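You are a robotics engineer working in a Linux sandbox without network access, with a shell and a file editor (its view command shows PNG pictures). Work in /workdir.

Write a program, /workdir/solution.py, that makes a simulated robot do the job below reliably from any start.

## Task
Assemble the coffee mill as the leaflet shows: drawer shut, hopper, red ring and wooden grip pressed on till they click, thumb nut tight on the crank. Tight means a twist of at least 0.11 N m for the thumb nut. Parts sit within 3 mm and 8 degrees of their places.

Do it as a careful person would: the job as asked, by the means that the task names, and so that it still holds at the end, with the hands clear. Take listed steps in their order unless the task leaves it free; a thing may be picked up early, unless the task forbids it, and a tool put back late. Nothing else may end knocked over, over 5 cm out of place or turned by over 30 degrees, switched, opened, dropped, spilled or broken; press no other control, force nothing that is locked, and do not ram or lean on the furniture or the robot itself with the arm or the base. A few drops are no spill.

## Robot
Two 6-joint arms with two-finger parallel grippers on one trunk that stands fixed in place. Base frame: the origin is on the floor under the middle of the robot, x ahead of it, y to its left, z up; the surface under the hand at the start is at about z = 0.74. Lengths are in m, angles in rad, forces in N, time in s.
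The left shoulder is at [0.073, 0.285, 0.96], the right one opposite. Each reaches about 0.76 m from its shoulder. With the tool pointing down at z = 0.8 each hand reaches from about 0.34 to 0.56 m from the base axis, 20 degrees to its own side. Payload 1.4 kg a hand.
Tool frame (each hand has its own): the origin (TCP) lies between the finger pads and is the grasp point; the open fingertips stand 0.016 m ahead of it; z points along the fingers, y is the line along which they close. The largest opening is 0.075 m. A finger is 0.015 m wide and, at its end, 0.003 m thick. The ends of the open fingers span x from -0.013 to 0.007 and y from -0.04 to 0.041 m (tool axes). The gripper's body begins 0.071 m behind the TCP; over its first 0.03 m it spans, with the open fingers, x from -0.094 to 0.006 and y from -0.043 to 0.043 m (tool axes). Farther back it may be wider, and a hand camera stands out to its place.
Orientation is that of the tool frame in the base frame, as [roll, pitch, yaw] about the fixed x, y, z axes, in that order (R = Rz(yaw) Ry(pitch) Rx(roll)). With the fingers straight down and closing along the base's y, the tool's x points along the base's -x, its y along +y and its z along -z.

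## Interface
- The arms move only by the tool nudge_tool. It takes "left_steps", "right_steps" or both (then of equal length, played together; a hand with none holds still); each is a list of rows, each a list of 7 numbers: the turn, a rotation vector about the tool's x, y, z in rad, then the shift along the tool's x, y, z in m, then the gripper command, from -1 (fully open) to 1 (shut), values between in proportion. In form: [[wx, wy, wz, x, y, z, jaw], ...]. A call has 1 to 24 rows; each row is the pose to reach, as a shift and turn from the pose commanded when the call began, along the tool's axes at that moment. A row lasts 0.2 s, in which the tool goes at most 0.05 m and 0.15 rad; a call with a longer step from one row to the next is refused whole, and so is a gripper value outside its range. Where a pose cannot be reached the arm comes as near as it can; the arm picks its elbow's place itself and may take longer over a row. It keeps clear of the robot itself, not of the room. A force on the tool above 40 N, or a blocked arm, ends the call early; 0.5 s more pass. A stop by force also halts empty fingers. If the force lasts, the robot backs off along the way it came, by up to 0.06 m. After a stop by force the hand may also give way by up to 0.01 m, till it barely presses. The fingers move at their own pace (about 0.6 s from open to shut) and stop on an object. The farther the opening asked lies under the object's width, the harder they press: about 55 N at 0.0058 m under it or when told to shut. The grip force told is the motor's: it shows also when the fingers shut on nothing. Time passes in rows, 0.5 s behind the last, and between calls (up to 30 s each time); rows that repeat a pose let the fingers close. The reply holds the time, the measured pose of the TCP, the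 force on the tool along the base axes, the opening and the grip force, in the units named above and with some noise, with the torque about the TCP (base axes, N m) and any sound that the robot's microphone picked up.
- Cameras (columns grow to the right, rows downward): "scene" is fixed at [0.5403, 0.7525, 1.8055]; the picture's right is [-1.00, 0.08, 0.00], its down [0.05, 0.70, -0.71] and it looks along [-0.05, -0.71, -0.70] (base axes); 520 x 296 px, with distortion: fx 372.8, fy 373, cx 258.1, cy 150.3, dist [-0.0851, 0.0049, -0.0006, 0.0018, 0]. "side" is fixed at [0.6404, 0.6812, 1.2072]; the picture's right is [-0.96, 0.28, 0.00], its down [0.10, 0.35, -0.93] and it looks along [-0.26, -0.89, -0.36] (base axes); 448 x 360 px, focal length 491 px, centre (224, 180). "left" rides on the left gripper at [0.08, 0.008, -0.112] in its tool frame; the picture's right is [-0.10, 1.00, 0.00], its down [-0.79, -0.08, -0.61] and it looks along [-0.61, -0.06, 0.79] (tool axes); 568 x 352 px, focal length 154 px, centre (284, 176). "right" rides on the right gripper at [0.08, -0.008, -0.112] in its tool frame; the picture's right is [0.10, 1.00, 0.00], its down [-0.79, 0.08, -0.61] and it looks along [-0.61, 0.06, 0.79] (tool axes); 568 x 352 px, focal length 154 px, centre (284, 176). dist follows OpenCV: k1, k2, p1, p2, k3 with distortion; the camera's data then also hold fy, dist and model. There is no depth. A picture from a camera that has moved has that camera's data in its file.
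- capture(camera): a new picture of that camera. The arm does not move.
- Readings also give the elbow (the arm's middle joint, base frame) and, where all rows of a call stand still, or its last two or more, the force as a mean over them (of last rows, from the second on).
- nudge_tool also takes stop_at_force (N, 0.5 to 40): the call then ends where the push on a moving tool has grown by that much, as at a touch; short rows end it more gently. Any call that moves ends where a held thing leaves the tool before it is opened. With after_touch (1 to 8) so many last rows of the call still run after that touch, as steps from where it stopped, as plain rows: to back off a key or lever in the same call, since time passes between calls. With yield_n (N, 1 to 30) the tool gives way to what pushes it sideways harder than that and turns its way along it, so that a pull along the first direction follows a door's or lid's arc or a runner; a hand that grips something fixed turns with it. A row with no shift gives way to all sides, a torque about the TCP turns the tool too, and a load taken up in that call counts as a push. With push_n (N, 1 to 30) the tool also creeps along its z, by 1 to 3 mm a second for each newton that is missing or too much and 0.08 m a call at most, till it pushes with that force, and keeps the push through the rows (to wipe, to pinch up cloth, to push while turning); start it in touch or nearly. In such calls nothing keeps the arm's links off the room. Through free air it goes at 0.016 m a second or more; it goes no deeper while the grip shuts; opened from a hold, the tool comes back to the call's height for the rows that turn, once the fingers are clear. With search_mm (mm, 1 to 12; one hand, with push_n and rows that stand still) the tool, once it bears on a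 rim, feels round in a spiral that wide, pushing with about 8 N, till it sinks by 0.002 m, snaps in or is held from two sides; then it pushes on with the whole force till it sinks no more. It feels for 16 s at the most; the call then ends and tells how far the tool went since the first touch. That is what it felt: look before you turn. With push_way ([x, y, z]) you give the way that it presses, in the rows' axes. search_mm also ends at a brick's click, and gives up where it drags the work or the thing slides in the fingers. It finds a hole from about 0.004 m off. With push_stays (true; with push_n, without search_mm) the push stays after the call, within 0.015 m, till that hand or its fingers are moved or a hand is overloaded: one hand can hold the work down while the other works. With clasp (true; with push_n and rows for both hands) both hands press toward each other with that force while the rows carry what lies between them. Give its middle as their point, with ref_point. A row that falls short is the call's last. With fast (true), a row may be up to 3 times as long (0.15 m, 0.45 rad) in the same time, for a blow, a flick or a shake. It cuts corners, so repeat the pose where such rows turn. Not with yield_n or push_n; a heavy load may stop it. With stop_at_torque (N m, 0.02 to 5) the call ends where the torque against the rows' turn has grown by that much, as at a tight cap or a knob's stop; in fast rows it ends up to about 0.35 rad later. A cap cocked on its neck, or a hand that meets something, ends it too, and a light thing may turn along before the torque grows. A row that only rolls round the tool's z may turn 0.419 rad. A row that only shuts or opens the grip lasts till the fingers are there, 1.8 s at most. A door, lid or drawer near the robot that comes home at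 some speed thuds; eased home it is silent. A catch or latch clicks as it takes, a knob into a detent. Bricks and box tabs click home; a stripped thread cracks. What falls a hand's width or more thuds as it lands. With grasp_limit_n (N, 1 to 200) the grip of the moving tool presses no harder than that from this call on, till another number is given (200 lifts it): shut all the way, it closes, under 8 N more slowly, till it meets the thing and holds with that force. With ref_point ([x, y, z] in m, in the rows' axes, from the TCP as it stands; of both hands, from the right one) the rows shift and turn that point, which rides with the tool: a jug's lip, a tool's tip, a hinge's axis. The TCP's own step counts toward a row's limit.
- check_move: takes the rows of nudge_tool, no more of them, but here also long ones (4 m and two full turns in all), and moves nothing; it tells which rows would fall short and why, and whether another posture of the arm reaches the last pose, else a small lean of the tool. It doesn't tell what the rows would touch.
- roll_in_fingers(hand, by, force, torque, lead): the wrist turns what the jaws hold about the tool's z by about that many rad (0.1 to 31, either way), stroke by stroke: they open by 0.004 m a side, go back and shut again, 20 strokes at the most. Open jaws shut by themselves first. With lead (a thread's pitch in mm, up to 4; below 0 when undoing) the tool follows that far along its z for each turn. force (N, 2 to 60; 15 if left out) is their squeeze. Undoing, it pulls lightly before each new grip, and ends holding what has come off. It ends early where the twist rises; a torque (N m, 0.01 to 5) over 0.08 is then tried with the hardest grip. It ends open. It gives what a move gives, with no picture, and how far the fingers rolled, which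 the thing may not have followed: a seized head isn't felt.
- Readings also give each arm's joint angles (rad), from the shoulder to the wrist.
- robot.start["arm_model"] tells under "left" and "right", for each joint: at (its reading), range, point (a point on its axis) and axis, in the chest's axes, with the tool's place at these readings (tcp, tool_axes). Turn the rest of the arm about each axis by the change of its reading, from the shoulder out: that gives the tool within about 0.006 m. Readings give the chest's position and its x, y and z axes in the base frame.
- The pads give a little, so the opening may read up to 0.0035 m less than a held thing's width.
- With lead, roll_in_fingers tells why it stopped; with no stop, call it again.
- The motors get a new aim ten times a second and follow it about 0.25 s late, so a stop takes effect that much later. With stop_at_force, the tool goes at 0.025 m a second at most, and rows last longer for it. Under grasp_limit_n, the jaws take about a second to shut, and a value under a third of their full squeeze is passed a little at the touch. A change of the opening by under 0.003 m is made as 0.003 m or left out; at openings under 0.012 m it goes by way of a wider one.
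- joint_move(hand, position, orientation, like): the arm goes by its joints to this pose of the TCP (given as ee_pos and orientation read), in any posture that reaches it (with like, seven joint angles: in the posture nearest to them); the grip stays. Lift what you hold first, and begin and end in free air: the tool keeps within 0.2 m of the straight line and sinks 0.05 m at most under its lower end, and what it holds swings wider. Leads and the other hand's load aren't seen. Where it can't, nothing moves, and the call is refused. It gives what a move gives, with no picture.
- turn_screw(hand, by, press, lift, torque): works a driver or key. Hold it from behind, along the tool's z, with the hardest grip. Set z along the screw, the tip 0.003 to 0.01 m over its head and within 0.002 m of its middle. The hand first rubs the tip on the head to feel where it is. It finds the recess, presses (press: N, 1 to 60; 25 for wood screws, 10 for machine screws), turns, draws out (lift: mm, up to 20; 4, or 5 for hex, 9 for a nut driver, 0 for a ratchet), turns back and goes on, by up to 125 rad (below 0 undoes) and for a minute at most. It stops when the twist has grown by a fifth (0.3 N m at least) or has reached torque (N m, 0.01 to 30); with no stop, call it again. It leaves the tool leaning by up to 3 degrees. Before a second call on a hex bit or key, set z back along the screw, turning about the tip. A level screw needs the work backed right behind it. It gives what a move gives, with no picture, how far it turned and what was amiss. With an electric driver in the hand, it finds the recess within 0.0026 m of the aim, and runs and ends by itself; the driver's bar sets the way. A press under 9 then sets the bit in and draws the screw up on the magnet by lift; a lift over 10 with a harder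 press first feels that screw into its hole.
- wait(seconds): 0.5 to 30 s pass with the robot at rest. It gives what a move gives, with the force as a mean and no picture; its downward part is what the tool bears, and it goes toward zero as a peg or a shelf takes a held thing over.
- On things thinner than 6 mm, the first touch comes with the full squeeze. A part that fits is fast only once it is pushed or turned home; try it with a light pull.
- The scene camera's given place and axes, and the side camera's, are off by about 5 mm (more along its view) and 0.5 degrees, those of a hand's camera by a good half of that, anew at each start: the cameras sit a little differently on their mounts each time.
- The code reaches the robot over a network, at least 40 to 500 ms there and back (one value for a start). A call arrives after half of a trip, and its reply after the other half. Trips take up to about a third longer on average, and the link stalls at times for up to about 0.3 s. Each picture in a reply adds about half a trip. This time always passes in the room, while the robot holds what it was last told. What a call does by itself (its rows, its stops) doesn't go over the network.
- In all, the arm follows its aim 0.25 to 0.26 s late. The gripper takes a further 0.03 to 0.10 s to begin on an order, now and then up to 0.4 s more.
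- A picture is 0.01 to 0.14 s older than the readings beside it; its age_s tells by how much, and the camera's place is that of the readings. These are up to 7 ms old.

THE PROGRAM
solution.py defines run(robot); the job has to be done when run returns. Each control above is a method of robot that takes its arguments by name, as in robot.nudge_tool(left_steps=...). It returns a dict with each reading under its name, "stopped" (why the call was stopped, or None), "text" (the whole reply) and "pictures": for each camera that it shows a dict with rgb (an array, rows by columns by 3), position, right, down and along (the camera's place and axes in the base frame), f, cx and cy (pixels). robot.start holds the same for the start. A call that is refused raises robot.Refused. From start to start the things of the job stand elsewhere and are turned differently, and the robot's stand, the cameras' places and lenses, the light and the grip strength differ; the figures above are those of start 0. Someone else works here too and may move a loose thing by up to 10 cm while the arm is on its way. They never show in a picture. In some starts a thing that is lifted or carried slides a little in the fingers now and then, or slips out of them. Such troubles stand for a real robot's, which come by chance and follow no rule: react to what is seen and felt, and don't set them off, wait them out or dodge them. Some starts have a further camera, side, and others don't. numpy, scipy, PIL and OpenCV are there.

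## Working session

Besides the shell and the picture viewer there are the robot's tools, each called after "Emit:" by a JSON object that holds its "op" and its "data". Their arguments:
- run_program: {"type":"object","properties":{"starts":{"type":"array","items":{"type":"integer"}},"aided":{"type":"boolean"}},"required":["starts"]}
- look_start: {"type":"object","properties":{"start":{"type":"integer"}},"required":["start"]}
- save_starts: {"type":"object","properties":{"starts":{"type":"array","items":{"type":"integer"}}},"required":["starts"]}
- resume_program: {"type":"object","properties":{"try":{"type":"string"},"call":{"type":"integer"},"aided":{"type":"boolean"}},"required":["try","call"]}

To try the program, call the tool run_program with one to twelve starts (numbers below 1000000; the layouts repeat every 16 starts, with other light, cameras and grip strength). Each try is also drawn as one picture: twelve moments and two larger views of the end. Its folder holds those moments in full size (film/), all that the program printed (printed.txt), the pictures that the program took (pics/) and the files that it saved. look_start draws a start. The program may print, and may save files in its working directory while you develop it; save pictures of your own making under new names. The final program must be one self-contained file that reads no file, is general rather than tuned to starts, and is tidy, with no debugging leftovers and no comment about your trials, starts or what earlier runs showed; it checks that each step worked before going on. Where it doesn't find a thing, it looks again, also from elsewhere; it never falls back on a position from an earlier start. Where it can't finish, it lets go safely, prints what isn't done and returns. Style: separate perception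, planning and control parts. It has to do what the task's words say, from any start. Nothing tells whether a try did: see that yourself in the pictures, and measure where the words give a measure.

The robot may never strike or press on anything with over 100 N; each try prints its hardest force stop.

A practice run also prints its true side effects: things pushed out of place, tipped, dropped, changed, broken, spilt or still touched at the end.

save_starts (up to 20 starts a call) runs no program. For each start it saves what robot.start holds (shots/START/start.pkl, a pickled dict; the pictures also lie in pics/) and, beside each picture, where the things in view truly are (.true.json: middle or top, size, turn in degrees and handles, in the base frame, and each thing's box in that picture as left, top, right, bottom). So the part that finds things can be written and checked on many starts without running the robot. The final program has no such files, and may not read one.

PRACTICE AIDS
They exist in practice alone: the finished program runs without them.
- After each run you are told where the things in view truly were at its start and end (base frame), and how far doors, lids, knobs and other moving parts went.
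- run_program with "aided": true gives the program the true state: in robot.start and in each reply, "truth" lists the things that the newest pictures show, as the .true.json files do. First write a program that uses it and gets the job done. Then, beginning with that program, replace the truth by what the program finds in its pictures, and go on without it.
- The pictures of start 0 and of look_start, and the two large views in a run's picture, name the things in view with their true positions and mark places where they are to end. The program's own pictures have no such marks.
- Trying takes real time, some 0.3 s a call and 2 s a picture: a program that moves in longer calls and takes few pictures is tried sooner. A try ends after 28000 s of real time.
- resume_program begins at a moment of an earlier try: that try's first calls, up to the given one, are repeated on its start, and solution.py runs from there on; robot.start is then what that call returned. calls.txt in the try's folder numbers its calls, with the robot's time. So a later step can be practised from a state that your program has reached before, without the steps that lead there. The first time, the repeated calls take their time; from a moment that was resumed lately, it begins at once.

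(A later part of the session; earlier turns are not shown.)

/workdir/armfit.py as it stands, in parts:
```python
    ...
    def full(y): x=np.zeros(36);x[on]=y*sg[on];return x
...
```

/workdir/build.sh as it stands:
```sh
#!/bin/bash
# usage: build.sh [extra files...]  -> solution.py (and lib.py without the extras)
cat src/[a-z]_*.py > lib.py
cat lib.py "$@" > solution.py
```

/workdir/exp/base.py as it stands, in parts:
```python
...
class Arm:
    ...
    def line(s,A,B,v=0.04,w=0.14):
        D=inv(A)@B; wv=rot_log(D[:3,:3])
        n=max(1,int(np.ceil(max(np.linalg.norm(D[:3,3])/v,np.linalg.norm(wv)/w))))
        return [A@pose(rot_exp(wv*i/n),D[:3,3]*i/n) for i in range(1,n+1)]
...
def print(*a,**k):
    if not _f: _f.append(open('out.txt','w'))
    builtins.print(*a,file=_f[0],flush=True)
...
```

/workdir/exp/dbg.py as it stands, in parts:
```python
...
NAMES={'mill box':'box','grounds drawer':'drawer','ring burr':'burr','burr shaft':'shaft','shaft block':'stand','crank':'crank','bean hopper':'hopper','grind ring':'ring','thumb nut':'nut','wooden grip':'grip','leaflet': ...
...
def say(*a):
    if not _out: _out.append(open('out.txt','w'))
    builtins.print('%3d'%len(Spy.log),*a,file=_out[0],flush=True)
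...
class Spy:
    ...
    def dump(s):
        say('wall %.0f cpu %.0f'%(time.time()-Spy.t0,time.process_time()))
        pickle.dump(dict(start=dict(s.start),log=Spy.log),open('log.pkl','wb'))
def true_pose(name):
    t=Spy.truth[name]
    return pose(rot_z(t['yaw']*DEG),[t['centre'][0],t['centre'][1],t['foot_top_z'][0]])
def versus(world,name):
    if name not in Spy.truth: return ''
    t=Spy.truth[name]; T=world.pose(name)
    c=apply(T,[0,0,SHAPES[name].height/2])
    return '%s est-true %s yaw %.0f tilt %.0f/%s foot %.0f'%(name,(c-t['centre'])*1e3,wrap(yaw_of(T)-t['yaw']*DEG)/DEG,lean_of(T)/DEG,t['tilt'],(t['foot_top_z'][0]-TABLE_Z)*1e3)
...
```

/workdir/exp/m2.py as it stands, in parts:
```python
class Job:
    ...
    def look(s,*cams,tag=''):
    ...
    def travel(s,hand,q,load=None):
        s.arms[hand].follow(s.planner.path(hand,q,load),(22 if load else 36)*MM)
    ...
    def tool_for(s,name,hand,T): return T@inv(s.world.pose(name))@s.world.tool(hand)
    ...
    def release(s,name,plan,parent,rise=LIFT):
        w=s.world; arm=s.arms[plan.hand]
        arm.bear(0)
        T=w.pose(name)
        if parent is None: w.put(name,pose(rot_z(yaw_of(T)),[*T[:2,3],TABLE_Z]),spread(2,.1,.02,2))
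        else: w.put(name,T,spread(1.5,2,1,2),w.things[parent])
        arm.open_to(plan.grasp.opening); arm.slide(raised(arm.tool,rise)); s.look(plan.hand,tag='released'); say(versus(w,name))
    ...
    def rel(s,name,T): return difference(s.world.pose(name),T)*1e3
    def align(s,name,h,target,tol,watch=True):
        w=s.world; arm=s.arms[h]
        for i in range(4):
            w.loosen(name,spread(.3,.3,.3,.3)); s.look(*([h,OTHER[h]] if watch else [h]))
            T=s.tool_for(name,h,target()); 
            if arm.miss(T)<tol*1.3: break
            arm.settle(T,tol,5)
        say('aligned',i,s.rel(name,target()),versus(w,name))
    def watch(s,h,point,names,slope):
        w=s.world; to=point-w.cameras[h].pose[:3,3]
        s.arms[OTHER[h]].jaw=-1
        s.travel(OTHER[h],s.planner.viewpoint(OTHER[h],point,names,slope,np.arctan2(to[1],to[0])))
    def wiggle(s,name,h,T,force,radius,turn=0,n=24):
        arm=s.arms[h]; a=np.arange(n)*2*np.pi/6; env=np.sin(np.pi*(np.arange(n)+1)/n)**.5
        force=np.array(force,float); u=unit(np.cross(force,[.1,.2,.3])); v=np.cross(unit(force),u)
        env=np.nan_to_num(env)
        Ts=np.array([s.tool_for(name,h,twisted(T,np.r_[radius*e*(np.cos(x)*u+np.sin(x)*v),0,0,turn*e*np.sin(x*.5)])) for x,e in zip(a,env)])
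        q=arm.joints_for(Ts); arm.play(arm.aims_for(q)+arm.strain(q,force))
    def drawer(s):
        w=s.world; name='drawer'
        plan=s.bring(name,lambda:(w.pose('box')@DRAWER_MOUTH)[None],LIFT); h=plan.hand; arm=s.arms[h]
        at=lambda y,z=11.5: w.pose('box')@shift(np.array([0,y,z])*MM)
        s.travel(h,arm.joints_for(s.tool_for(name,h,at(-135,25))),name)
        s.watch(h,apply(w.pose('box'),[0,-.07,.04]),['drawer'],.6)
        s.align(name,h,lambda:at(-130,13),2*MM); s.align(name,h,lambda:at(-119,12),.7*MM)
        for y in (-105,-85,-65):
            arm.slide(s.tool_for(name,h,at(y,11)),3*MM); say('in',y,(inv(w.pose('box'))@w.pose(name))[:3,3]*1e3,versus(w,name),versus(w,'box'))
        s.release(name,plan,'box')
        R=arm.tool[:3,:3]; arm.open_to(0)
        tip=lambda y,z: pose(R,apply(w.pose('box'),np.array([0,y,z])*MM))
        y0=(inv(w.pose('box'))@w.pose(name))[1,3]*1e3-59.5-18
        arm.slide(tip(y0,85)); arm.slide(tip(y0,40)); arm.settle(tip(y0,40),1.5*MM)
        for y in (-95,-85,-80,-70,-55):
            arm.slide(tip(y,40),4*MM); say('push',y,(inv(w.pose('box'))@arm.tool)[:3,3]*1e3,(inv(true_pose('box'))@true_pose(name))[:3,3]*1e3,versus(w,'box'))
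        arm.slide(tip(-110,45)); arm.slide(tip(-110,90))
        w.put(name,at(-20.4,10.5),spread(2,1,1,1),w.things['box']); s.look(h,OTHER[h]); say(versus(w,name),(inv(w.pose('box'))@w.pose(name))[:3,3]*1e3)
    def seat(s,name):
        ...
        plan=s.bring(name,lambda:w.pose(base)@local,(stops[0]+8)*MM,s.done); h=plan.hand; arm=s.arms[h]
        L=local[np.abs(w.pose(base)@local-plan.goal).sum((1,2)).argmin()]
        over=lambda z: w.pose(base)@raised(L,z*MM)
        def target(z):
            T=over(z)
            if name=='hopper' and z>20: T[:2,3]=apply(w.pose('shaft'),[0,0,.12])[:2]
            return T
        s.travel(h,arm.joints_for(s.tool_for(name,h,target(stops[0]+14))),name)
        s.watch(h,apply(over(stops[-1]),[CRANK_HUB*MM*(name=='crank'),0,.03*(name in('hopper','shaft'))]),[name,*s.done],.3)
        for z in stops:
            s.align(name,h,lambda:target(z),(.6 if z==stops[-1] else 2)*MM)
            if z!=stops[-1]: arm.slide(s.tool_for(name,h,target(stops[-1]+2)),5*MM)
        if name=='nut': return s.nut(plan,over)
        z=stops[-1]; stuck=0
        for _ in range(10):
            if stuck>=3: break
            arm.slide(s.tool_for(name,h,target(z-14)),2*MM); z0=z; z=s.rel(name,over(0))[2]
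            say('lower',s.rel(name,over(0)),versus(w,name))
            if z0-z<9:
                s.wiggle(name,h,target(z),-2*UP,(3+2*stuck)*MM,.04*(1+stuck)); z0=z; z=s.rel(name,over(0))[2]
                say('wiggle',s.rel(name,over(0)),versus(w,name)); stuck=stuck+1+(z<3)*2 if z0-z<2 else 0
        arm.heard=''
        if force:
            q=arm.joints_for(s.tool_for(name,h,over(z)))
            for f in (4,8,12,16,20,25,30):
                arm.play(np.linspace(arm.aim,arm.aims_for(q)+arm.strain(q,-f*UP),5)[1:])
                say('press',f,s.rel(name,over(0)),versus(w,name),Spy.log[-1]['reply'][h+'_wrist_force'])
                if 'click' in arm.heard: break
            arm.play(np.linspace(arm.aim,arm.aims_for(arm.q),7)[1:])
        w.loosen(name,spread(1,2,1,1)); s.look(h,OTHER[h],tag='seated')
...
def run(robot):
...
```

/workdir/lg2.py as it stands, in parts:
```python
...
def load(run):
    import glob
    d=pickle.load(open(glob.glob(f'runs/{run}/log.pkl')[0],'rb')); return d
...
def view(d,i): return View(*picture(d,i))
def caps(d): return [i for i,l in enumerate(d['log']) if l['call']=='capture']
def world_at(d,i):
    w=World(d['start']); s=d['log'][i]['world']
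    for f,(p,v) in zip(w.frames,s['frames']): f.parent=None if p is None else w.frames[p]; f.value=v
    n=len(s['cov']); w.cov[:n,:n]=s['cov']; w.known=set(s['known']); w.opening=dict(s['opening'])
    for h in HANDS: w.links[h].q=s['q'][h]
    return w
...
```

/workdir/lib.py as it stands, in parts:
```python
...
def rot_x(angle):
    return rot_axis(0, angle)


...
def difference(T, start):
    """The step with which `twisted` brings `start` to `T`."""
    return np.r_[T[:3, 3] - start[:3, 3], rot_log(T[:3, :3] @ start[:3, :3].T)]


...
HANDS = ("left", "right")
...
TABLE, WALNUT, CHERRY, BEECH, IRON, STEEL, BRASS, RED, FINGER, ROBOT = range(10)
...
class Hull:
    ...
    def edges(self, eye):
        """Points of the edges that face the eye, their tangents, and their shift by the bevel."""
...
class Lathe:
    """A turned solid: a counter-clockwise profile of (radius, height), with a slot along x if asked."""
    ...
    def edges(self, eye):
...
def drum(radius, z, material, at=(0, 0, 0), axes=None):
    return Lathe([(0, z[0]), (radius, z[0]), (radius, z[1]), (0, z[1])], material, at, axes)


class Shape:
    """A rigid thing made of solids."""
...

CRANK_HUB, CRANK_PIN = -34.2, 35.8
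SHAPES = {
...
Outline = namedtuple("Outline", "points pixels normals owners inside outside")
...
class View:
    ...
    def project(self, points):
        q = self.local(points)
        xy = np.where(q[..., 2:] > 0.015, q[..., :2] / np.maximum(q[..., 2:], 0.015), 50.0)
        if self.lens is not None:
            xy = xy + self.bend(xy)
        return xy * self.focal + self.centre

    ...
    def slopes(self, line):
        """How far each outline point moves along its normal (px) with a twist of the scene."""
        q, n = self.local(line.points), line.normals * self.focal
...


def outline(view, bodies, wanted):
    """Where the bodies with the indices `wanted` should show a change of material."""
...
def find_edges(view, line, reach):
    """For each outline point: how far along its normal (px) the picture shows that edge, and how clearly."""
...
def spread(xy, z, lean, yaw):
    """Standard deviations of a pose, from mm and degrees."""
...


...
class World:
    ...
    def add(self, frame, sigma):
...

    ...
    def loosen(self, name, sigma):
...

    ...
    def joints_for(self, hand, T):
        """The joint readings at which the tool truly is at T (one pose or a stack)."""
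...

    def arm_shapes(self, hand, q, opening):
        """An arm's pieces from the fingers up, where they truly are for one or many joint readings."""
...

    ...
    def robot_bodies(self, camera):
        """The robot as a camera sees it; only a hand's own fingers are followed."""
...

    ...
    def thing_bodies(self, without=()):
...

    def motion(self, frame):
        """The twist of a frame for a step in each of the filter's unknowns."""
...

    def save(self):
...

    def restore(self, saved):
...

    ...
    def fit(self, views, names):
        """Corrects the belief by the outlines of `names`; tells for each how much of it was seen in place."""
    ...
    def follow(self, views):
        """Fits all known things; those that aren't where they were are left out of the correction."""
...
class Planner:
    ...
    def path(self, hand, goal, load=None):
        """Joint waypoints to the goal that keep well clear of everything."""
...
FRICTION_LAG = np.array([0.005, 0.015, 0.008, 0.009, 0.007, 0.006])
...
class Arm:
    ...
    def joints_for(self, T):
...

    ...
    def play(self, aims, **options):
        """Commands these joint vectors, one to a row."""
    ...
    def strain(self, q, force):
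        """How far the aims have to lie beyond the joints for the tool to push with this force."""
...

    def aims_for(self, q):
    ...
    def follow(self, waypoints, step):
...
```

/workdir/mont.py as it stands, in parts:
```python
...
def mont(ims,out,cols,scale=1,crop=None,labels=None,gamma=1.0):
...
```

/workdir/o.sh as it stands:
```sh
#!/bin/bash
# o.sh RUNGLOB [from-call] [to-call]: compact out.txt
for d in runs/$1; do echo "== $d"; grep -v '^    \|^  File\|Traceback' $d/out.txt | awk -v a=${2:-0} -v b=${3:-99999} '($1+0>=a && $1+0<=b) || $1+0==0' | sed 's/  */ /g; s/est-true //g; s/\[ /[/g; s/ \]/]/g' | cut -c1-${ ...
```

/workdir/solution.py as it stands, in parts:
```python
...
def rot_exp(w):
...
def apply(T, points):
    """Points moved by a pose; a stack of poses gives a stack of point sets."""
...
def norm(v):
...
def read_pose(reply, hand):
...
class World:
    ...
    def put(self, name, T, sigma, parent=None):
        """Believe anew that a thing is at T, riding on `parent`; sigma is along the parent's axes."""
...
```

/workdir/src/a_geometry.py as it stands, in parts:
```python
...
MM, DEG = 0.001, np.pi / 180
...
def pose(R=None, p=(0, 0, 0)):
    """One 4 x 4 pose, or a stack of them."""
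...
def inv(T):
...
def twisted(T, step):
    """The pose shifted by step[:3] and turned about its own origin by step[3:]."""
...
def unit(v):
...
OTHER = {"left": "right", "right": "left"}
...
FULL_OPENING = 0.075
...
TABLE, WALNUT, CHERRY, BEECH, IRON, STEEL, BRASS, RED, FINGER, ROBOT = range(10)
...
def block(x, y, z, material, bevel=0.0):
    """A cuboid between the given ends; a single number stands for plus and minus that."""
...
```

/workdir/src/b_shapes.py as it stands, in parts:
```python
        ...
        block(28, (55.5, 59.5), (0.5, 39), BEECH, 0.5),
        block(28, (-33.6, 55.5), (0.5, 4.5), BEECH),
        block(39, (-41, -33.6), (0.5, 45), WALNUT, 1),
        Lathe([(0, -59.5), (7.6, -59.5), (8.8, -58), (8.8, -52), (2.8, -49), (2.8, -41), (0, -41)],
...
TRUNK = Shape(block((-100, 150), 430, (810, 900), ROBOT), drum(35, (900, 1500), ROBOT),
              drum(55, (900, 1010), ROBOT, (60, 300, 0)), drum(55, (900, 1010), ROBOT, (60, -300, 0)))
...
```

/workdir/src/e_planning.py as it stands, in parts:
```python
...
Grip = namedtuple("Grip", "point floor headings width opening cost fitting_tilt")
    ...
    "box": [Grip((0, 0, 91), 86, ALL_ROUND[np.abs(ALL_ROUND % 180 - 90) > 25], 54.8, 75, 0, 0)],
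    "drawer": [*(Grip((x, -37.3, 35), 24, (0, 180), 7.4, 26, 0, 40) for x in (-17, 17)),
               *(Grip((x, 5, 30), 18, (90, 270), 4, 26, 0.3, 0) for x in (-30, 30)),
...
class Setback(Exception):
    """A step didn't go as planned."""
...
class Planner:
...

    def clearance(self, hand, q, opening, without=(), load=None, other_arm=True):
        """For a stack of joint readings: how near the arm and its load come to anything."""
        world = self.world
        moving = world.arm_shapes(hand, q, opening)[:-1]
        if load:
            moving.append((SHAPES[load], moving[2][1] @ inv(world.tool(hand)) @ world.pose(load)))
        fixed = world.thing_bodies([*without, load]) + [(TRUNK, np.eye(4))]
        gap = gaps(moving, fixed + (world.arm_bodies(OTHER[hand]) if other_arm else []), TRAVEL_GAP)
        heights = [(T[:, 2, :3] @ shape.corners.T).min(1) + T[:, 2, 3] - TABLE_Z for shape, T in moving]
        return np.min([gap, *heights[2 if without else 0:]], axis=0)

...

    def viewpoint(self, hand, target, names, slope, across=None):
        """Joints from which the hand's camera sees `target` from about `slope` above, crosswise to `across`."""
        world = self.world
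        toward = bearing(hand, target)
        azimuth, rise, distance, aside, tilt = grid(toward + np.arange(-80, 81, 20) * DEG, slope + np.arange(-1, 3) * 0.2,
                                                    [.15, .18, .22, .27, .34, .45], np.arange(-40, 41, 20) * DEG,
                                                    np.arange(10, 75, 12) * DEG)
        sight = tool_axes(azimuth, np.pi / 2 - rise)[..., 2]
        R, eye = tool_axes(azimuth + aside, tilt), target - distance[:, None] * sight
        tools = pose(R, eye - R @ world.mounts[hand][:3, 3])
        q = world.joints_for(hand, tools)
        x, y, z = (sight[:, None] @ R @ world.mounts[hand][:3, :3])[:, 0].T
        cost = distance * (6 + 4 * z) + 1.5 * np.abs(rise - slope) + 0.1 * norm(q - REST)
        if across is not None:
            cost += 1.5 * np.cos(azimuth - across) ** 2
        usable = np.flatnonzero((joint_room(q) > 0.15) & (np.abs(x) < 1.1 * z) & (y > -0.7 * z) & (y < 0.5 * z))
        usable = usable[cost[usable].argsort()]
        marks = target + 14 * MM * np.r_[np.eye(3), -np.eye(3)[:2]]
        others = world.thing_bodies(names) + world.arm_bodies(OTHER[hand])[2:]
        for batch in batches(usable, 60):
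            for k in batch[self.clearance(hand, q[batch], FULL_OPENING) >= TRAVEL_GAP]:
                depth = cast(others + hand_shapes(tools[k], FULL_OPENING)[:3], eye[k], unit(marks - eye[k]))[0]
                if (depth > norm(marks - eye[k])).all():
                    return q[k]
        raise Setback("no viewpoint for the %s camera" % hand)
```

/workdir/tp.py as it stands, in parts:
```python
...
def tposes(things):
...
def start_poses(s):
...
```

View /workdir/v/a.png

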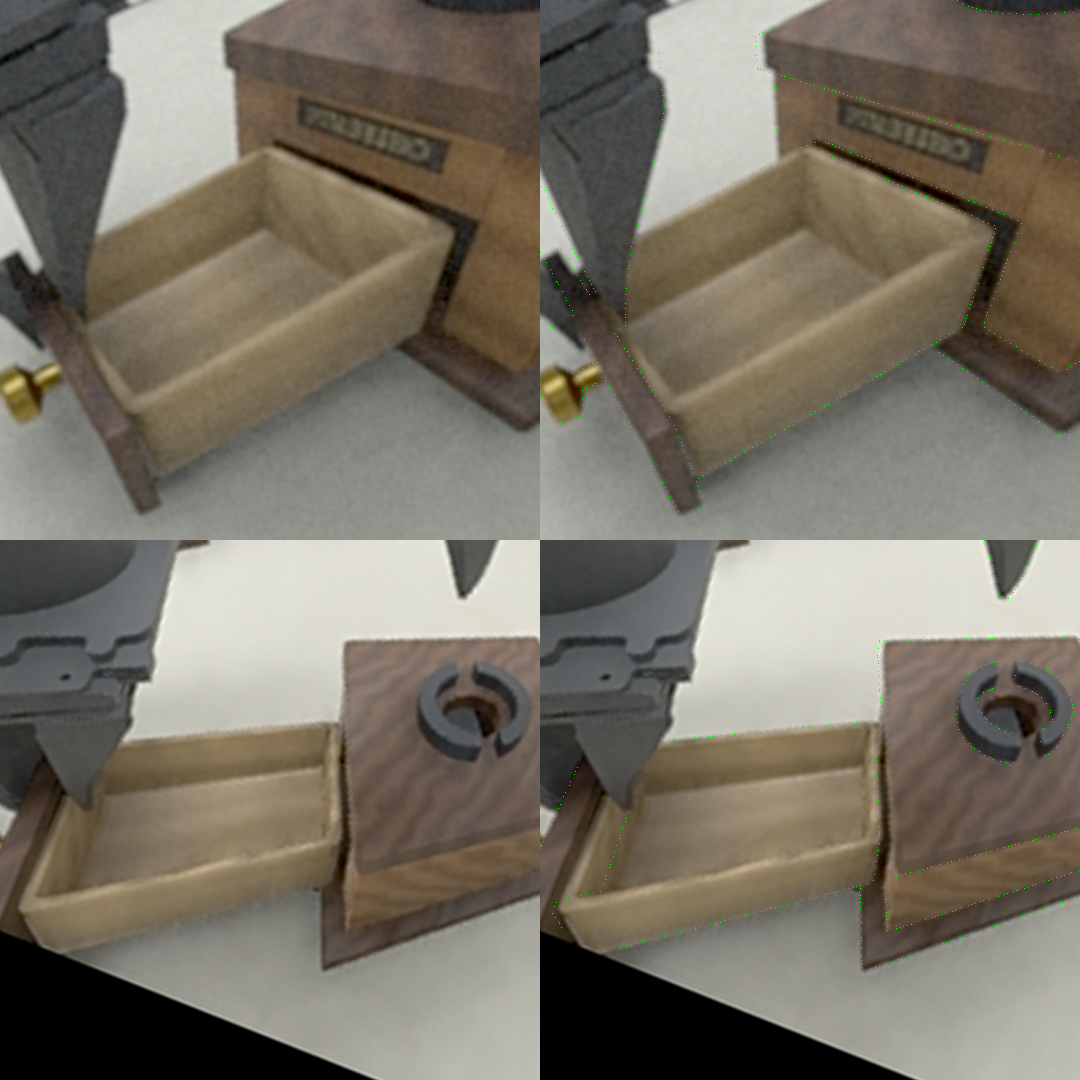

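```bash
cd /workdir
python3 - <<'E'
p='src/b_shapes.py'; s=open(p).read()
s=s.replace("        block(28, (-33.6, 55.5), (0.5, 4.5), BEECH),\n","        block(28, (-33.6, -29.4), (0.5, 39), BEECH, 0.5),\n        block(28, (-29.4, 55.5), (0.5, 4.5), BEECH),\n")
open(p,'w').write(s)
p='src/e_planning.py'; s=open(p).read()
s=s.replace("Grip((x, -37.3, 35), 24, (0, 180), 7.4, 26, 0, 40)","Grip((x, -35.2, 33), 22, (0, 180), 11.6, 30, 0, 40)")
s=s.replace("slope, across=None):","slope, across=None, keep_clear=()):")
s=s.replace("load=None, other_arm=True):","load=None, other_arm=True, keep_clear=()):")
s=s.replace("+ [(TRUNK, np.eye(4))]\n","+ [(TRUNK, np.eye(4)), *keep_clear]\n")
s=s.replace("self.clearance(hand, q[batch], FULL_OPENING)","self.clearance(hand, q[batch], FULL_OPENING, keep_clear=keep_clear)")
open(p,'w').write(s)
p='exp/m2.py'; s=open(p).read()
a=s.index("    def watch("); b=s.index("    def drawer(")
s=s[:a]+'''    def watch(s,h,point,names,slope,future):
        w=s.world; to=point-w.cameras[h].pose[:3,3]
        s.arms[OTHER[h]].jaw=-1
        keep=[x for T in future for x in w.arm_shapes(h,w.joints_for(h,T),.05)]
        s.travel(OTHER[h],s.planner.viewpoint(OTHER[h],point,names,slope,np.arctan2(to[1],to[0]),keep))
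    def work(s,name,h,at,end,force,tries=4):
        w=s.world; arm=s.arms[h]; way=unit(at(0)[:3,3]-at(10)[:3,3]); u=unit(np.cross(way,[.1,.2,.3])); v=np.cross(way,u)
        left=lambda: (at(0)[:3,3]-w.pose(name)[:3,3])@way/MM
        stuck=0
        for _ in range(20):
            z=left()
            if z<end or stuck>tries: break
            n=24 if stuck else 8; k=(np.arange(n)+1)/n; a=np.arange(n)*2*np.pi/6; env=np.sqrt(np.abs(np.sin(np.pi*k)))*stuck
            zs=z+0*k if stuck else z-k*min(12,z-end+3)
            Ts=np.array([s.tool_for(name,h,twisted(at(d),np.r_[2.5*MM*e*(np.cos(x)*u+np.sin(x)*v),0,0,.025*e*np.sin(x*.5)])) for x,e,d in zip(a,env,zs)])
            q=arm.joints_for(Ts); lead=np.clip(arm.joints_for(s.tool_for(name,h,at(z-12)))-arm.q,-.8*FRICTION_LAG,.8*FRICTION_LAG)
            arm.play(arm.aims_for(q)+lead+arm.strain(q,way*force*(stuck>0)))
            say('work',stuck,'left %.1f'%left(),s.rel(name,at(left())),versus(w,name))
            stuck=stuck+1 if z-left()<(2 if stuck else 5) else 0
        return left()
'''+s[b:]
s=s.replace("['drawer'],.6)","['drawer'],.6,[s.tool_for(name,h,at(y,z)) for y in (-120,-80,-40) for z in (11,60)])")
a=s.index("        for y in (-105,-85,-65)"); b=s.index("        s.release(name,plan,'box')\n")
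s=s[:a]+"        if s.work(name,h,lambda d:at(-20.4-d,11.2),48,1)>60: raise Setback('drawer stuck')\n        w.loosen(name,spread(1,1,1,1)); s.look(h,OTHER[h]); say((inv(w.pose('box'))@w.pose(name))[:3,3]*1e3)\n"+s[b:]
s=s.replace("[name,*s.done],.3)","[name,*s.done],.3,[s.tool_for(name,h,target(z)) for z in (0,50,100)])")
a=s.index("        z=stops[-1]; stuck=0"); b=s.index("        arm.heard=''")
s=s[:a]+"        z=s.work(name,h,target,1 if name=='burr' else -10,1.5,3)\n"+s[b:]
open(p,'w').write(s)
E
./build.sh exp/dbg.py exp/m2.py; python3 -c "import solution"
```

```text
(no output)
```

Emit:
{"op": "run_program", "data": {"starts": [10], "aided": true}}

```text
start 10: the program ran to its end; ended at 97 s after 55 calls; force stops 0; side effects: mill drawer is still touched; picture: runs/011_start10/film.png
truly, at the start (base frame, m): mill box middle [0.56, -0.125, 0.788], turned -154.0 degrees; grounds drawer middle [0.548, 0.047, 0.762], turned -102.0 degrees; ring burr middle [0.454, 0.274, 0.75], turned 26.0 degrees; burr shaft middle [0.571, 0.18, 0.807], turned -56.0 degrees; crank middle [0.321, -0.292, 0.752], turned -64.0 degrees; bean hopper middle [0.367, -0.149, 0.77], turned -149.0 degrees; grind ring middle [0.427, -0.292, 0.747], turned -83.0 degrees; thumb nut middle [0.493, -0.253, 0.749], turned 135.0 degrees; wooden grip middle [0.598, -0.326, 0.758], turned 41.0 degrees; shaft block middle [0.571, 0.18, 0.751], turned -56.0 degrees
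truly, at the end (base frame, m): mill box middle [0.299, 0.002, 0.788], turned 165.0 degrees; grounds drawer middle [0.335, 0.13, 0.791], turned 165.0 degrees; ring burr middle [0.454, 0.274, 0.75], turned 26.0 degrees; burr shaft middle [0.571, 0.18, 0.807], turned -56.0 degrees; crank middle [0.321, -0.292, 0.752], turned -64.0 degrees; bean hopper middle [0.367, -0.149, 0.77], turned -149.0 degrees; grind ring middle [0.427, -0.292, 0.747], turned -83.0 degrees; thumb nut middle [0.493, -0.253, 0.749], turned 135.0 degrees; wooden grip middle [0.598, -0.326, 0.758], turned 41.0 degrees; shaft block middle [0.571, 0.18, 0.751], turned -56.0 degrees
```

```bash
cd /workdir; ./o.sh '011*' 60 | grep -v 'look \|lift err'
```

```text
== runs/011_start10
<run_path>.Setback: no viewpoint for the right camera
```

```bash
cd /workdir; python3 - <<'E'
p='exp/m2.py'; s=open(p).read()
a=s.index("        s.watch(h,apply(w.pose('box'),[0,-.07"); b=s.index("        s.align(name,h,lambda:at(-130")
s=s[:a]+s[b:]
s=s.replace("s.align(name,h,lambda:at(-130,13),2*MM); s.align(name,h,lambda:at(-119,12),.7*MM)","s.align(name,h,lambda:at(-130,13),2*MM,False); s.align(name,h,lambda:at(-119,11.8),.7*MM,False)")
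s=s.replace("        s.travel(OTHER[h],s.planner.viewpoint(OTHER[h],point,names,slope,np.arctan2(to[1],to[0]),keep))\n","        s.travel(OTHER[h],s.planner.viewpoint(OTHER[h],point,names,slope,np.arctan2(to[1],to[0]),keep))\n        t2=point-w.cameras[OTHER[h]].pose[:3,3]; say('watch dist %.2f slope %.0f angle %.0f'%(norm(t2),np.degrees(np.arcsin(-t2[2]/norm(t2))),np.degrees(np.arccos(unit(t2[:2])@unit(to[:2])))))\n")
open(p,'w').write(s)
E
./build.sh exp/dbg.py exp/m2.py; cat > dry.py <<'E'
import sys,pickle,numpy as np
import solution as S
from tp import start_poses
class Fake:
    Refused=RuntimeError
    def __init__(s,n):
        s.start=pickle.load(open(f'shots/{n}/start.pkl','rb')); s.state={k:v for k,v in s.start.items() if k!='pictures'}; s.state.update(text='',stopped=None)
        s.cmd={h:S.read_pose(s.start,h) for h in S.HANDS}
    def nudge_tool(s,**k):
        for h in S.HANDS:
            if h+'_steps' in k:
                r=k[h+'_steps'][-1]; T=s.cmd[h]=s.cmd[h]@S.pose(S.rot_exp(r[:3]),r[3:6])
                s.state.update({h+'_ee_pos':T[:3,3],h+'_orientation':S.Rotation.from_matrix(T[:3,:3]).as_euler('xyz'),h+'_grip_width':.0375*(1-r[6])})
        return dict(s.state)
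    def wait(s,**k): return dict(s.state)
    capture=roll_in_fingers=wait
n=int(sys.argv[1])
def look(s,*a,**k):
    if not s.world.known:
        for nm,T in start_poses(n).items():
            if nm in S.SHAPES: s.world.put(nm,T,S.spread(1,1,1,1))
S.Job.look=look; S.STIFFNESS*=1e4; S.FRICTION_LAG*=1e-3
S.Spy.truth={}
S.true_pose=lambda n:S.Spy.world.pose(n)
import collections; S.Spy.truth=collections.defaultdict(lambda:dict(yaw=0)); S.versus=lambda *a:''
S.run(Fake(n))
E
timeout 500 python3 dry.py 10; grep -v 'work\|press\|lift\|width\|droop\|down\|align\|push\|^ *[0-9]* *$' out.txt | cut -c1-150
```

```text
 41 [  0.  -65.4  11.2]
 54  [ -0.  -20.4  10.5]
 64 watch dist 0.27 slope 29 angle 81
 70 SEATED burr [ 0.  -0.  82.5] {'yaw': 0}
 81 watch dist 0.27 slope 29 angle 95
 91 SEATED shaft [ 0. -0. 49.] {'yaw': 0}
102 watch dist 0.27 slope 17 angle 90
122 SEATED hopper [ 0.   0.  72.5] {'yaw': 0}
134 watch dist 0.22 slope 17 angle 121
151 SEATED ring [  0.    0.  119.5] {'yaw': 0}
165 watch dist 0.27 slope 17 angle 112
173 SEATED crank [  0.  -34.2 135. ] {'yaw': 0}
184 watch dist 0.27 slope 17 angle 87
186 lower [-0.  0.  6. -0.  0. -0.] 
187 None {'yaw': 0} 0 [300.    0.  923.5]
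189 None {'yaw': 0} 0 [300.    0.  923.5]
191 None {'yaw': 0} 0 [300.    0.  923.5]
204 watch dist 0.27 slope 17 angle 86
219 SEATED grip [  0.  -70.  132.7] {'yaw': 0}
221 wall 19 cpu 20
```

Emit:
{"op": "run_program", "data": {"starts": [10], "aided": true}}

```text
start 10: the program ran to its end; ended at 216 s after 91 calls; force stops 0; side effects: mill drawer is still touched; picture: runs/012_start10/film.png
truly, at the start (base frame, m): mill box middle [0.56, -0.125, 0.788], turned -154.0 degrees; grounds drawer middle [0.548, 0.047, 0.762], turned -102.0 degrees; ring burr middle [0.454, 0.274, 0.75], turned 26.0 degrees; burr shaft middle [0.571, 0.18, 0.807], turned -56.0 degrees; crank middle [0.321, -0.292, 0.752], turned -64.0 degrees; bean hopper middle [0.367, -0.149, 0.77], turned -149.0 degrees; grind ring middle [0.427, -0.292, 0.747], turned -83.0 degrees; thumb nut middle [0.493, -0.253, 0.749], turned 135.0 degrees; wooden grip middle [0.598, -0.326, 0.758], turned 41.0 degrees; shaft block middle [0.571, 0.18, 0.751], turned -56.0 degrees
truly, at the end (base frame, m): mill box middle [0.298, 0.002, 0.788], turned 165.0 degrees; grounds drawer middle [0.326, 0.113, 0.774], turned 164.0 degrees; ring burr middle [0.454, 0.274, 0.75], turned 26.0 degrees; burr shaft middle [0.571, 0.18, 0.807], turned -56.0 degrees; crank middle [0.321, -0.292, 0.752], turned -64.0 degrees; bean hopper middle [0.367, -0.149, 0.77], turned -149.0 degrees; grind ring middle [0.427, -0.292, 0.747], turned -83.0 degrees; thumb nut middle [0.493, -0.253, 0.749], turned 135.0 degrees; wooden grip middle [0.598, -0.326, 0.758], turned 41.0 degrees; shaft block middle [0.571, 0.18, 0.751], turned -56.0 degrees
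```

```bash
cd /workdir; ./o.sh '012*' 55 | grep -v 'look \|lift err\|droop' | cut -c1-150 | head -90
```

```text
== runs/012_start10
 62 aligned 1 [0.2 -1.5 0.6 -10.5 1.2 -7.4] drawer [-0.7 1.6 1.2] yaw 0 tilt 1/1 foot 11
 86 aligned 3 [-0.1 -1.2 0.5 -3.5 1.1 1.3] drawer [-0.7 0.8 1.] yaw -0 tilt 0/1 foot 10
 87 work 0 left 95.2 [-0.1 0. 2. 26.2 -2.5 6.8] drawer [-1.7 0.1 0.9] yaw -0 tilt 2/2 foot 10
 88 work 1 left 94.8 [0.2 -0. 1. 1.4 -2.5 0.9] drawer [-1.5 0.2 0.8] yaw -0 tilt 0/1 foot 10
 89 work 2 left 94.7 [0.9 -0.2 0.3 1.5 1.6 3.9] drawer [-0.7 -0. 0.2] yaw -0 tilt 0/1 foot 10
 90 work 3 left 95.4 [2.8 -0.7 1.2 0.3 -6.7 -7.1] drawer [-0.8 0.1 1.] yaw -1 tilt 0/2 foot 10
 91 work 4 left 95.1 [-1.3 0.3 0.2 8.4 8.3 -23.3] drawer [-0.7 0.7 0.] yaw 0 tilt 1/1 foot 10
<run_path>.Setback: drawer stuck

 91 wall 206 cpu 9
```

```bash
cd /workdir; cat > t3.py <<'E'
from lg2 import *
def rect(v,w,T,xs,zs,y,S=7,gamma=.45):
    v.pose=w.cameras[v.camera].pose
    X,Z=np.meshgrid(np.arange(*xs,1/S),np.arange(zs[1],zs[0],-1/S))
    P=v.project(apply(T,np.stack([X,0*X+y,Z],-1).reshape(-1,3)*MM)).reshape(*X.shape,2).astype(np.float32)
    im=cv2.remap((255*(v.image[...,::-1]/255)**gamma).astype(np.uint8),P,None,cv2.INTER_CUBIC)
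    for z in range(0,70,10): cv2.line(im,(0,(zs[1]-z)*S),(25,(zs[1]-z)*S),(0,255,0)); cv2.putText(im,str(z),(26,(zs[1]-z)*S),0,.4,(0,255,0))
    return im
ims=[]
for run,i in (('010_start2',24),('010_start2',21)):
    d=load(run); w=world_at(d,i); v=view(d,i); print(w.follow([v]))
    ims.append(rect(v,w,w.pose('box'),(-50,50),(-8,62),-54))
mont(ims,'v/a.png',2)
E
python3 t3.py | cut -c1-50
```

```text
{'box': np.float64(0.9055555555555556), 'crank': n
{'box': np.float64(0.8294573643410853), 'hopper': 
```

View /workdir/v/a.png

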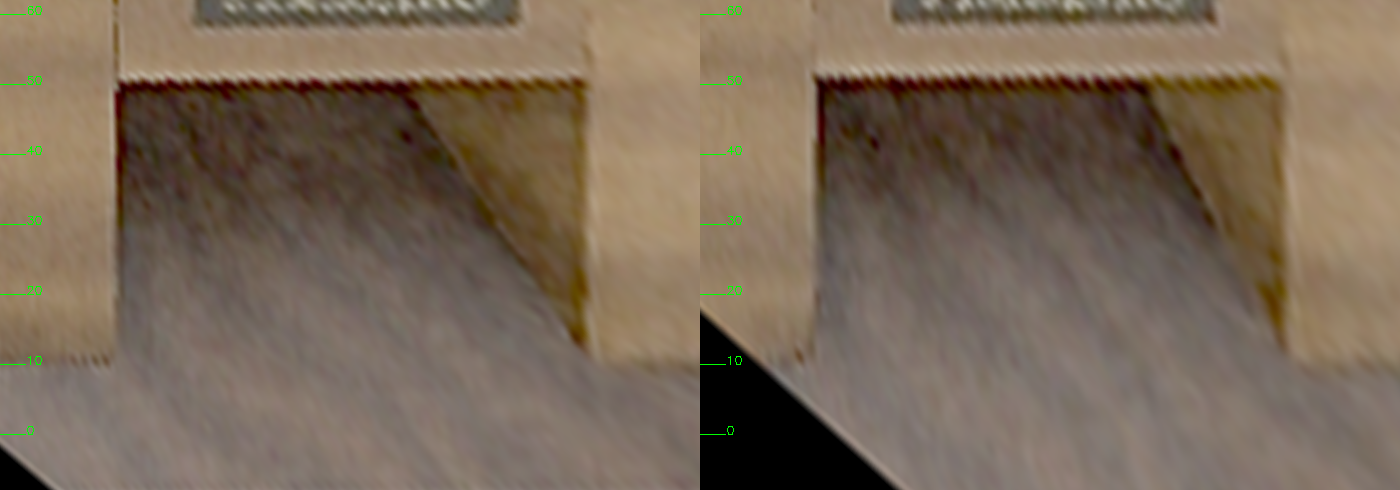

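```bash
cd /workdir
cat > shapes.tpl <<'E'
CRANK_HUB, CRANK_PIN = -{c_hub=34.2}, {c_pin=35.8}
SHAPES = {
    "box": Shape(
        block({b_pl=63.6}, {b_pl}, (0.5, {b_plz=10.5}), WALNUT, {b_bev=2}),
        block((-{b_w=54}, -{b_op=33.7}), {b_w}, ({b_plz}, {b_z1=72}), CHERRY, 0.5),
        block(({b_op}, {b_w}), {b_w}, ({b_plz}, {b_z1}), CHERRY, 0.5),
        block({b_op}, {b_w}, ({b_opz=51}, {b_z1}), CHERRY),
        block({b_op}, (45, {b_w}), ({b_plz}, {b_opz}), CHERRY),
        block({b_top=58}, {b_top}, ({b_z1}, {b_z2=84.5}), WALNUT, {b_bev}),
        Lathe([({b_ci=20}, {b_z2}), ({b_co=27.4}, {b_z2}), ({b_co}, {b_z3=96}), ({b_ci}, {b_z3})], IRON, slot={b_slot=11})),
    "drawer": Shape(
        block((-{d_w=32}, -28.3), (-{d_y1=33.6}, {d_y2=59.5}), ({d_z0=0.5}, {d_z=39}), BEECH, 0.5),
        block((28.3, {d_w}), (-{d_y1}, {d_y2}), ({d_z0}, {d_z}), BEECH, 0.5),
        block(28.3, (55.5, {d_y2}), ({d_z0}, {d_z}), BEECH, 0.5),
        block(28.3, (-{d_y1}, -29.4), ({d_z0}, {d_z}), BEECH, 0.5),
        block(28.3, (-29.4, 55.5), ({d_z0}, 4.5), BEECH),
        block({d_pw=39}, (-{d_y0=41}, -{d_y1}), ({d_pz0=0.5}, {d_pz=45}), WALNUT, 1),
        Lathe([(0, -{d_k=59.5}), ({d_kr0=7.6}, -{d_k}), ({d_kr=8.8}, -57.5), ({d_kr}, -{d_k2=52}), ({d_kn=2.8}, -{d_k3=49}), ({d_kn}, -{d_y0}), (0, -{d_y0})],
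              BRASS, (0, 0, {d_kz=24.5}), rot_x(-np.pi / 2))),
    "burr": Shape(
        Lathe([({u_i=13.7}, 0.5), ({u_r=18.8}, 0.5), ({u_r}, {u_z=20}), ({u_i}, {u_z})], STEEL),
        Lathe([(12.5, 0.5), ({u_i}, 0.5), ({u_i}, {u_z})], IRON),
        block((-{u_l=26}, -18), {u_lw=3.9}, (0.5, {u_lz=9}), STEEL),
        block((18, {u_l}), {u_lw}, (0.5, {u_lz}), STEEL)),
    "shaft": Shape(
        drum({s_r=4}, (0, {s_z1=19.5}), STEEL),
        Lathe([(0, {s_z1}), ({s_c1=12.5}, {s_z1}), ({s_c2=5}, {s_z2=46}), (0, {s_z2})], IRON),
        drum({s_r}, ({s_z2}, {s_z3=99.4}), STEEL),
        block({s_sq=2.8}, {s_sq}, ({s_z3}, {s_z4=110}), STEEL),
        Lathe([(0, {s_z4}), ({s_t=2.5}, {s_z4}), ({s_t}, 121.5), (1.5, {s_z5=123.5}), (0, {s_z5})], STEEL)),
    "stand": Shape(block({t_w=28}, {t_w}, (0.5, {t_z=23}), WALNUT, {b_bev})),
    "hopper": Shape(
        Lathe([(0, 0.5), ({h_r0=30.7}, 0.5), ({h_r1=30.4}, {h_z1=21.5}), ({h_r2=45.6}, {h_z2=51}), ({h_r3=42}, {h_z3=52.2}), (14, 24), (0, 24)], BRASS),
        block({h_bl=44.6}, {h_bw=4.7}, ({h_bz0=52}, {h_bz1=56.2}), IRON),
        drum({h_hr=8.7}, ({h_hz0=48}, {h_hz1=61}), IRON)),
    "ring": Shape(Lathe([({r_i=4.3}, 0.3), ({r_o=14.5}, 0.3), ({r_o}, {r_z=13.3}), ({r_i}, {r_z})], RED)),
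    "crank": Shape(
        drum({c_r=9.3}, (0.3, {c_z=10.5}), IRON, (CRANK_HUB, 0, 0)),
        drum({c_r2=8}, (0.3, {c_z}), IRON, (CRANK_PIN, 0, 0)),
        block((CRANK_HUB, CRANK_PIN), {c_w=5.7}, ({c_z0=4}, {c_z1=9.7}), IRON),
        drum({c_pr=3}, ({c_z}, {c_pz=24}), STEEL, (CRANK_PIN, 0, 0))),
    "nut": Shape(Lathe([(0, 0.3), ({n_r=11.7}, 0.3), ({n_r}, {n_z1=12.4}), ({n_r2=10.4}, 16.5), (5, {n_z2=18.5}), (0, 19)], BRASS)),
    "grip": Shape(Lathe([(0, 0.3), ({g_r=10.8}, 0.3), ({g_r}, {g_z1=15.5}), ({g_r2=14.9}, {g_z2=24.5}), ({g_r3=13.9}, 31), (6, {g_z3=35.3}), (0, 36)], CHERRY)),
}
E
cat > ba2.py <<'E'
import re,json,sys,os,time
import lib
from lg2 import *
from scipy.spatial import cKDTree
from multiprocessing import Pool
TPL=open('shapes.tpl').read()
P0={k:float(v) for k,v in re.findall(r'\{(\w+)=([-\d.]+)\}',TPL)}
P=dict(P0); 
if os.path.exists('shape.json'): P.update({k:v for k,v in json.load(open('shape.json')).items() if k in P})
OWN=dict(b='box',d='drawer',u='burr',s='shaft',t='stand',h='hopper',r='ring',c='crank',n='nut',g='grip')
def source(P,f='%r'): return re.sub(r'\{(\w+)(=[-\d.]+)?\}',lambda m:f%P[m[1]],TPL)
def make(P):
    ns=dict(vars(lib)); exec(source(P),ns); return ns['SHAPES']
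K=list(P); EPS=1e-3
def groups(d):
    out=[]
    for i in caps(d):
        if d['log'][i]['args']['camera'] not in HANDS or d['log'][i]['world'] is None: continue
        if out and out[-1][-1]==i-1: out[-1].append(i)
        else: out.append([i])
    return out
def one(job):
    run,stride=job; d=load(run); n=len(K); A=np.zeros((n,n)); B=np.zeros(n); res=[]
    for g in groups(d)[3::stride]:
        w=world_at(d,g[0]); views=[view(d,i) for i in g]
        tr={NAMES[t['name']]:t for t in d['log'][g[-1]]['reply'].get('truth') or []}; tp_=tposes(tr.values())
        names=set(HANDS)
        for nm in list(w.known):
            if w.things[nm].parent is None:
                if nm in tr and tr[nm]['tilt']==0 and tr[nm]['foot_top_z'][0]<.7465:
                    w.put(nm,tp_[nm],spread(.35,.05,.02,.35) if nm!='shaft' else spread(.4,.3,.4,.4)); names.add(nm)
            else: w.loosen(nm,spread(1.5,1.5,1.5,1.5)); names.add(nm)
        for h in HANDS: s=w.tools[h].slot; w.cov[s,s]+=np.diag(spread(1,1,.2,.2)**2)
        sv=w.save(); m=w.fit(views,names); bad={k for k,v in m.items() if v<.5}
        if bad: w.restore(sv); names-=bad; w.fit(views,names)
        total=np.concatenate([f.value-v if f.size==10 else difference(f.value,v) for f,(p,v) in zip(w.frames,sv[0])])
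        N=len(total); H=np.zeros((N+n,N+n)); b=np.zeros(N+n); H[:N,:N]=np.linalg.inv(sv[1]); b[:N]=-H[:N,:N]@total
        for v in views:
            v.pose=w.cameras[v.camera].pose; bodies=w.thing_bodies()+w.robot_bodies(v.camera)
            line=outline(v,bodies,[k for k,x in enumerate(bodies) if x.frame and x.frame.name in names]); line=Outline(*(a[line.inside!=ROBOT] for a in line))
            if not len(line.points): continue
            off,cl=find_edges(v,line,np.full(len(line.points),2.2)); sl=v.slopes(line); cam=w.motion(w.cameras[v.camera])
            for k in np.unique(line.owners):
                own=line.owners==k; fr=bodies[k].frame; nm=fr.name; T=bodies[k].pose
                if own.sum()<8: continue
                J=np.zeros((own.sum(),n))
                if nm in SHAPES:
                    e=apply(inv(T),v.pose[:3,3])
                    pts=lambda S:np.vstack([(lambda x:x[0]+x[2])(s.edges(e)) for s in S.solids])
                    base=pts(SHAPES[nm]); idx=cKDTree(base).query(apply(inv(T),line.points[own]))[1]
                    for j,key in enumerate(K):
                        if OWN[key[0]]==nm:
                            p=pts(PERT[j][nm])
                            if len(p)==len(base):
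                                dp=(p[idx]-base[idx])/EPS; dp[norm(dp)>.004]=0
                                J[:,j]=((dp@T[:3,:3].T)*sl[own,:3]).sum(1)
                F=np.c_[sl[own]@(w.motion(fr)-cam),J,line.normals[own],np.ones(own.sum())]
                W=F.T*(cl[own]/(1+(off[own]/1.1)**2)**2/.25); h=W@F; c=W@off[own]
                sh=h[:-3,-3:]@np.linalg.inv(h[-3:,-3:]+np.diag(np.array([.12,.12,.12])**-2))
                H+=h[:-3,:-3]-sh@h[-3:,:-3]; b+=c[:-3]-sh@c[-3:]
                res.append((nm,(np.minimum(np.abs(off[own]),1)*cl[own]).sum(),cl[own].sum()))
        X=H[N:,:N]@np.linalg.inv(H[:N,:N]); A+=H[N:,N:]-X@H[:N,N:]; B+=b[N:]-X@b[:N]
    return A,B,res
if sys.argv[1]=='--write':
    s=open('src/b_shapes.py').read(); a=s.index('CRANK_HUB, CRANK_PIN ='); b=s.index('\n}\n',a)+3
    open('src/b_shapes.py','w').write(s[:a]+source({k:round(v,1) for k,v in P.items()},'%g')+s[b:]); sys.exit()
jobs=[(a.split(':')[0],int((a+':1').split(':')[1])) for a in sys.argv[1:]]
for it in range(3):
    SHAPES.update(make(P)); PERT=[make({**P,k:P[k]+EPS}) for k in K]
    with Pool(2) as pool: out=pool.map(one,jobs,1)
    A=sum(o[0] for o in out)/20; B=sum(o[1] for o in out)/20
    x=np.array([P[k]-P0[k] for k in K]); C=np.linalg.inv(A+np.eye(len(K))); st=C@(B-x)
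    for k,s_ in zip(K,st): P[k]=float(P[k]+1.3*s_)
    r=[x for o in out for x in o[2]]
    print({nm:round(float(sum(x[1] for x in r if x[0]==nm)/(1e-9+sum(x[2] for x in r if x[0]==nm))),3) for nm in [*SHAPES,*HANDS]})
print(' '.join('%s=%.1f(%+.1f±%.1f)'%(k,P[k],P[k]-P0[k],C[i,i]**.5) for i,k in enumerate(K)))
json.dump(P,open('shape.json','w'))
E
export OMP_NUM_THREADS=1 OPENBLAS_NUM_THREADS=1; time timeout 560 python3 ba2.py 008_start8 008_start10 009_start2:3 010_start10 010_start2 012_start10
```

```text
{'box': 0.335, 'drawer': 0.4, 'burr': 0.26, 'shaft': 0.297, 'stand': 0.274, 'hopper': 0.282, 'ring': 0.197, 'crank': 0.36, 'nut': 0.293, 'grip': 0.194, 'left': 0.419, 'right': 0.415}
{'box': 0.323, 'drawer': 0.388, 'burr': 0.251, 'shaft': 0.273, 'stand': 0.202, 'hopper': 0.2, 'ring': 0.182, 'crank': 0.19, 'nut': 0.204, 'grip': 0.168, 'left': 0.417, 'right': 0.415}
{'box': 0.309, 'drawer': 0.382, 'burr': 0.253, 'shaft': 0.268, 'stand': 0.193, 'hopper': 0.201, 'ring': 0.173, 'crank': 0.175, 'nut': 0.207, 'grip': 0.166, 'left': 0.42, 'right': 0.416}
c_hub=34.4(+0.2±0.3) c_pin=35.7(-0.1±0.3) b_pl=63.8(+0.2±0.1) b_plz=9.6(-0.9±0.2) b_bev=2.2(+0.2±0.3) b_w=54.0(+0.0±0.1) b_op=33.3(-0.4±0.2) b_z1=70.2(-1.8±0.1) b_opz=50.3(-0.7±0.3) b_top=57.7(-0.3±0.1) b_z2=84.2(-0.3±0.2) b_ci=19.8(-0.2±0.2) b_co=27.4(+0.0±0.1) b_z3=95.6(-0.4±0.2) b_slot=11.0(+0.0±1.0) d_w=31.7(-0.3±0.1) d_y1=32.9(-0.7±0.3) d_y2=59.2(-0.3±0.2) d_z0=-0.6(-1.1±0.3) d_z=39.0(+0.0±0.3) d_pw=38.4(-0.6±0.1) d_y0=41.2(+0.2±0.3) d_pz0=0.7(+0.2±0.5) d_pz=44.8(-0.2±0.3) d_k=59.9(+0.4±0.3) d_kr0=7.3(-0.3±0.5) d_kr=8.6(-0.2±0.2) d_k2=52.4(+0.4±0.5) d_kn=3.8(+1.0±0.3) d_k3=49.0(-0.0±0.6) d_kz=24.6(+0.1±0.4) u_i=13.7(-0.0±0.2) u_r=18.8(+0.0±0.1) u_z=19.9(-0.1±0.2) u_l=25.6(-0.4±0.3) u_lw=4.0(+0.1±0.3) u_lz=9.5(+0.5±0.5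) s_r=3.9(-0.1±0.1) s_z1=19.2(-0.3±0.4) s_c1=12.3(-0.2±0.2) s_c2=4.9(-0.1±0.2) s_z2=46.1(+0.1±0.4) s_z3=99.7(+0.3±0.6) s_sq=2.6(-0.2±0.1) s_z4=110.5(+0.5±0.6) s_t=2.2(-0.3±0.1) s_z5=123.4(-0.1±0.5) t_w=27.3(-0.7±0.1) t_z=24.1(+1.1±0.3) h_r0=30.8(+0.1±0.2) h_r1=29.5(-0.9±0.2) h_z1=20.6(-0.9±0.5) h_r2=45.7(+0.1±0.1) h_z2=51.4(+0.4±0.2) h_r3=42.5(+0.5±0.7) h_z3=52.5(+0.3±0.4) h_bl=44.4(-0.2±0.1) h_bw=4.7(+0.0±0.2) h_bz0=51.6(-0.4±0.2) h_bz1=56.0(-0.2±0.2) h_hr=8.8(+0.1±0.1) h_hz0=47.8(-0.2±0.2) h_hz1=60.9(-0.1±0.2) r_i=4.3(+0.0±1.0) r_o=14.9(+0.4±0.1) r_z=12.9(-0.4±0.2) c_r=9.0(-0.3±0.1) c_z=9.9(-0.6±0.2) c_r2=7.8(-0.2±0.1) c_w=5.6(-0.1±0.2) c_z0=3.6(-0.4±0.3) c_z1=8.5(-1.2±0.3) c_pr=2.9(-0.1±0.1) c_pz=23.4(-0.6±0.3) n_r=11.8(+0.1±0.1) n_z1=11.6(-0.8±0.4) n_r2=9.8(-0.6±0.2) n_z2=18.5(-0.0±0.7) g_r=10.8(+0.0±0.1) g_z1=15.7(+0.2±0.5) g_r2=14.8(-0.1±0.1) g_z2=24.0(-0.5±0.4) g_r3=13.8(-0.1±0.1) g_z3=36.3(+1.0±0.4)
real	1m10.769s
user	1m52.935s
sys	0m1.773s
```

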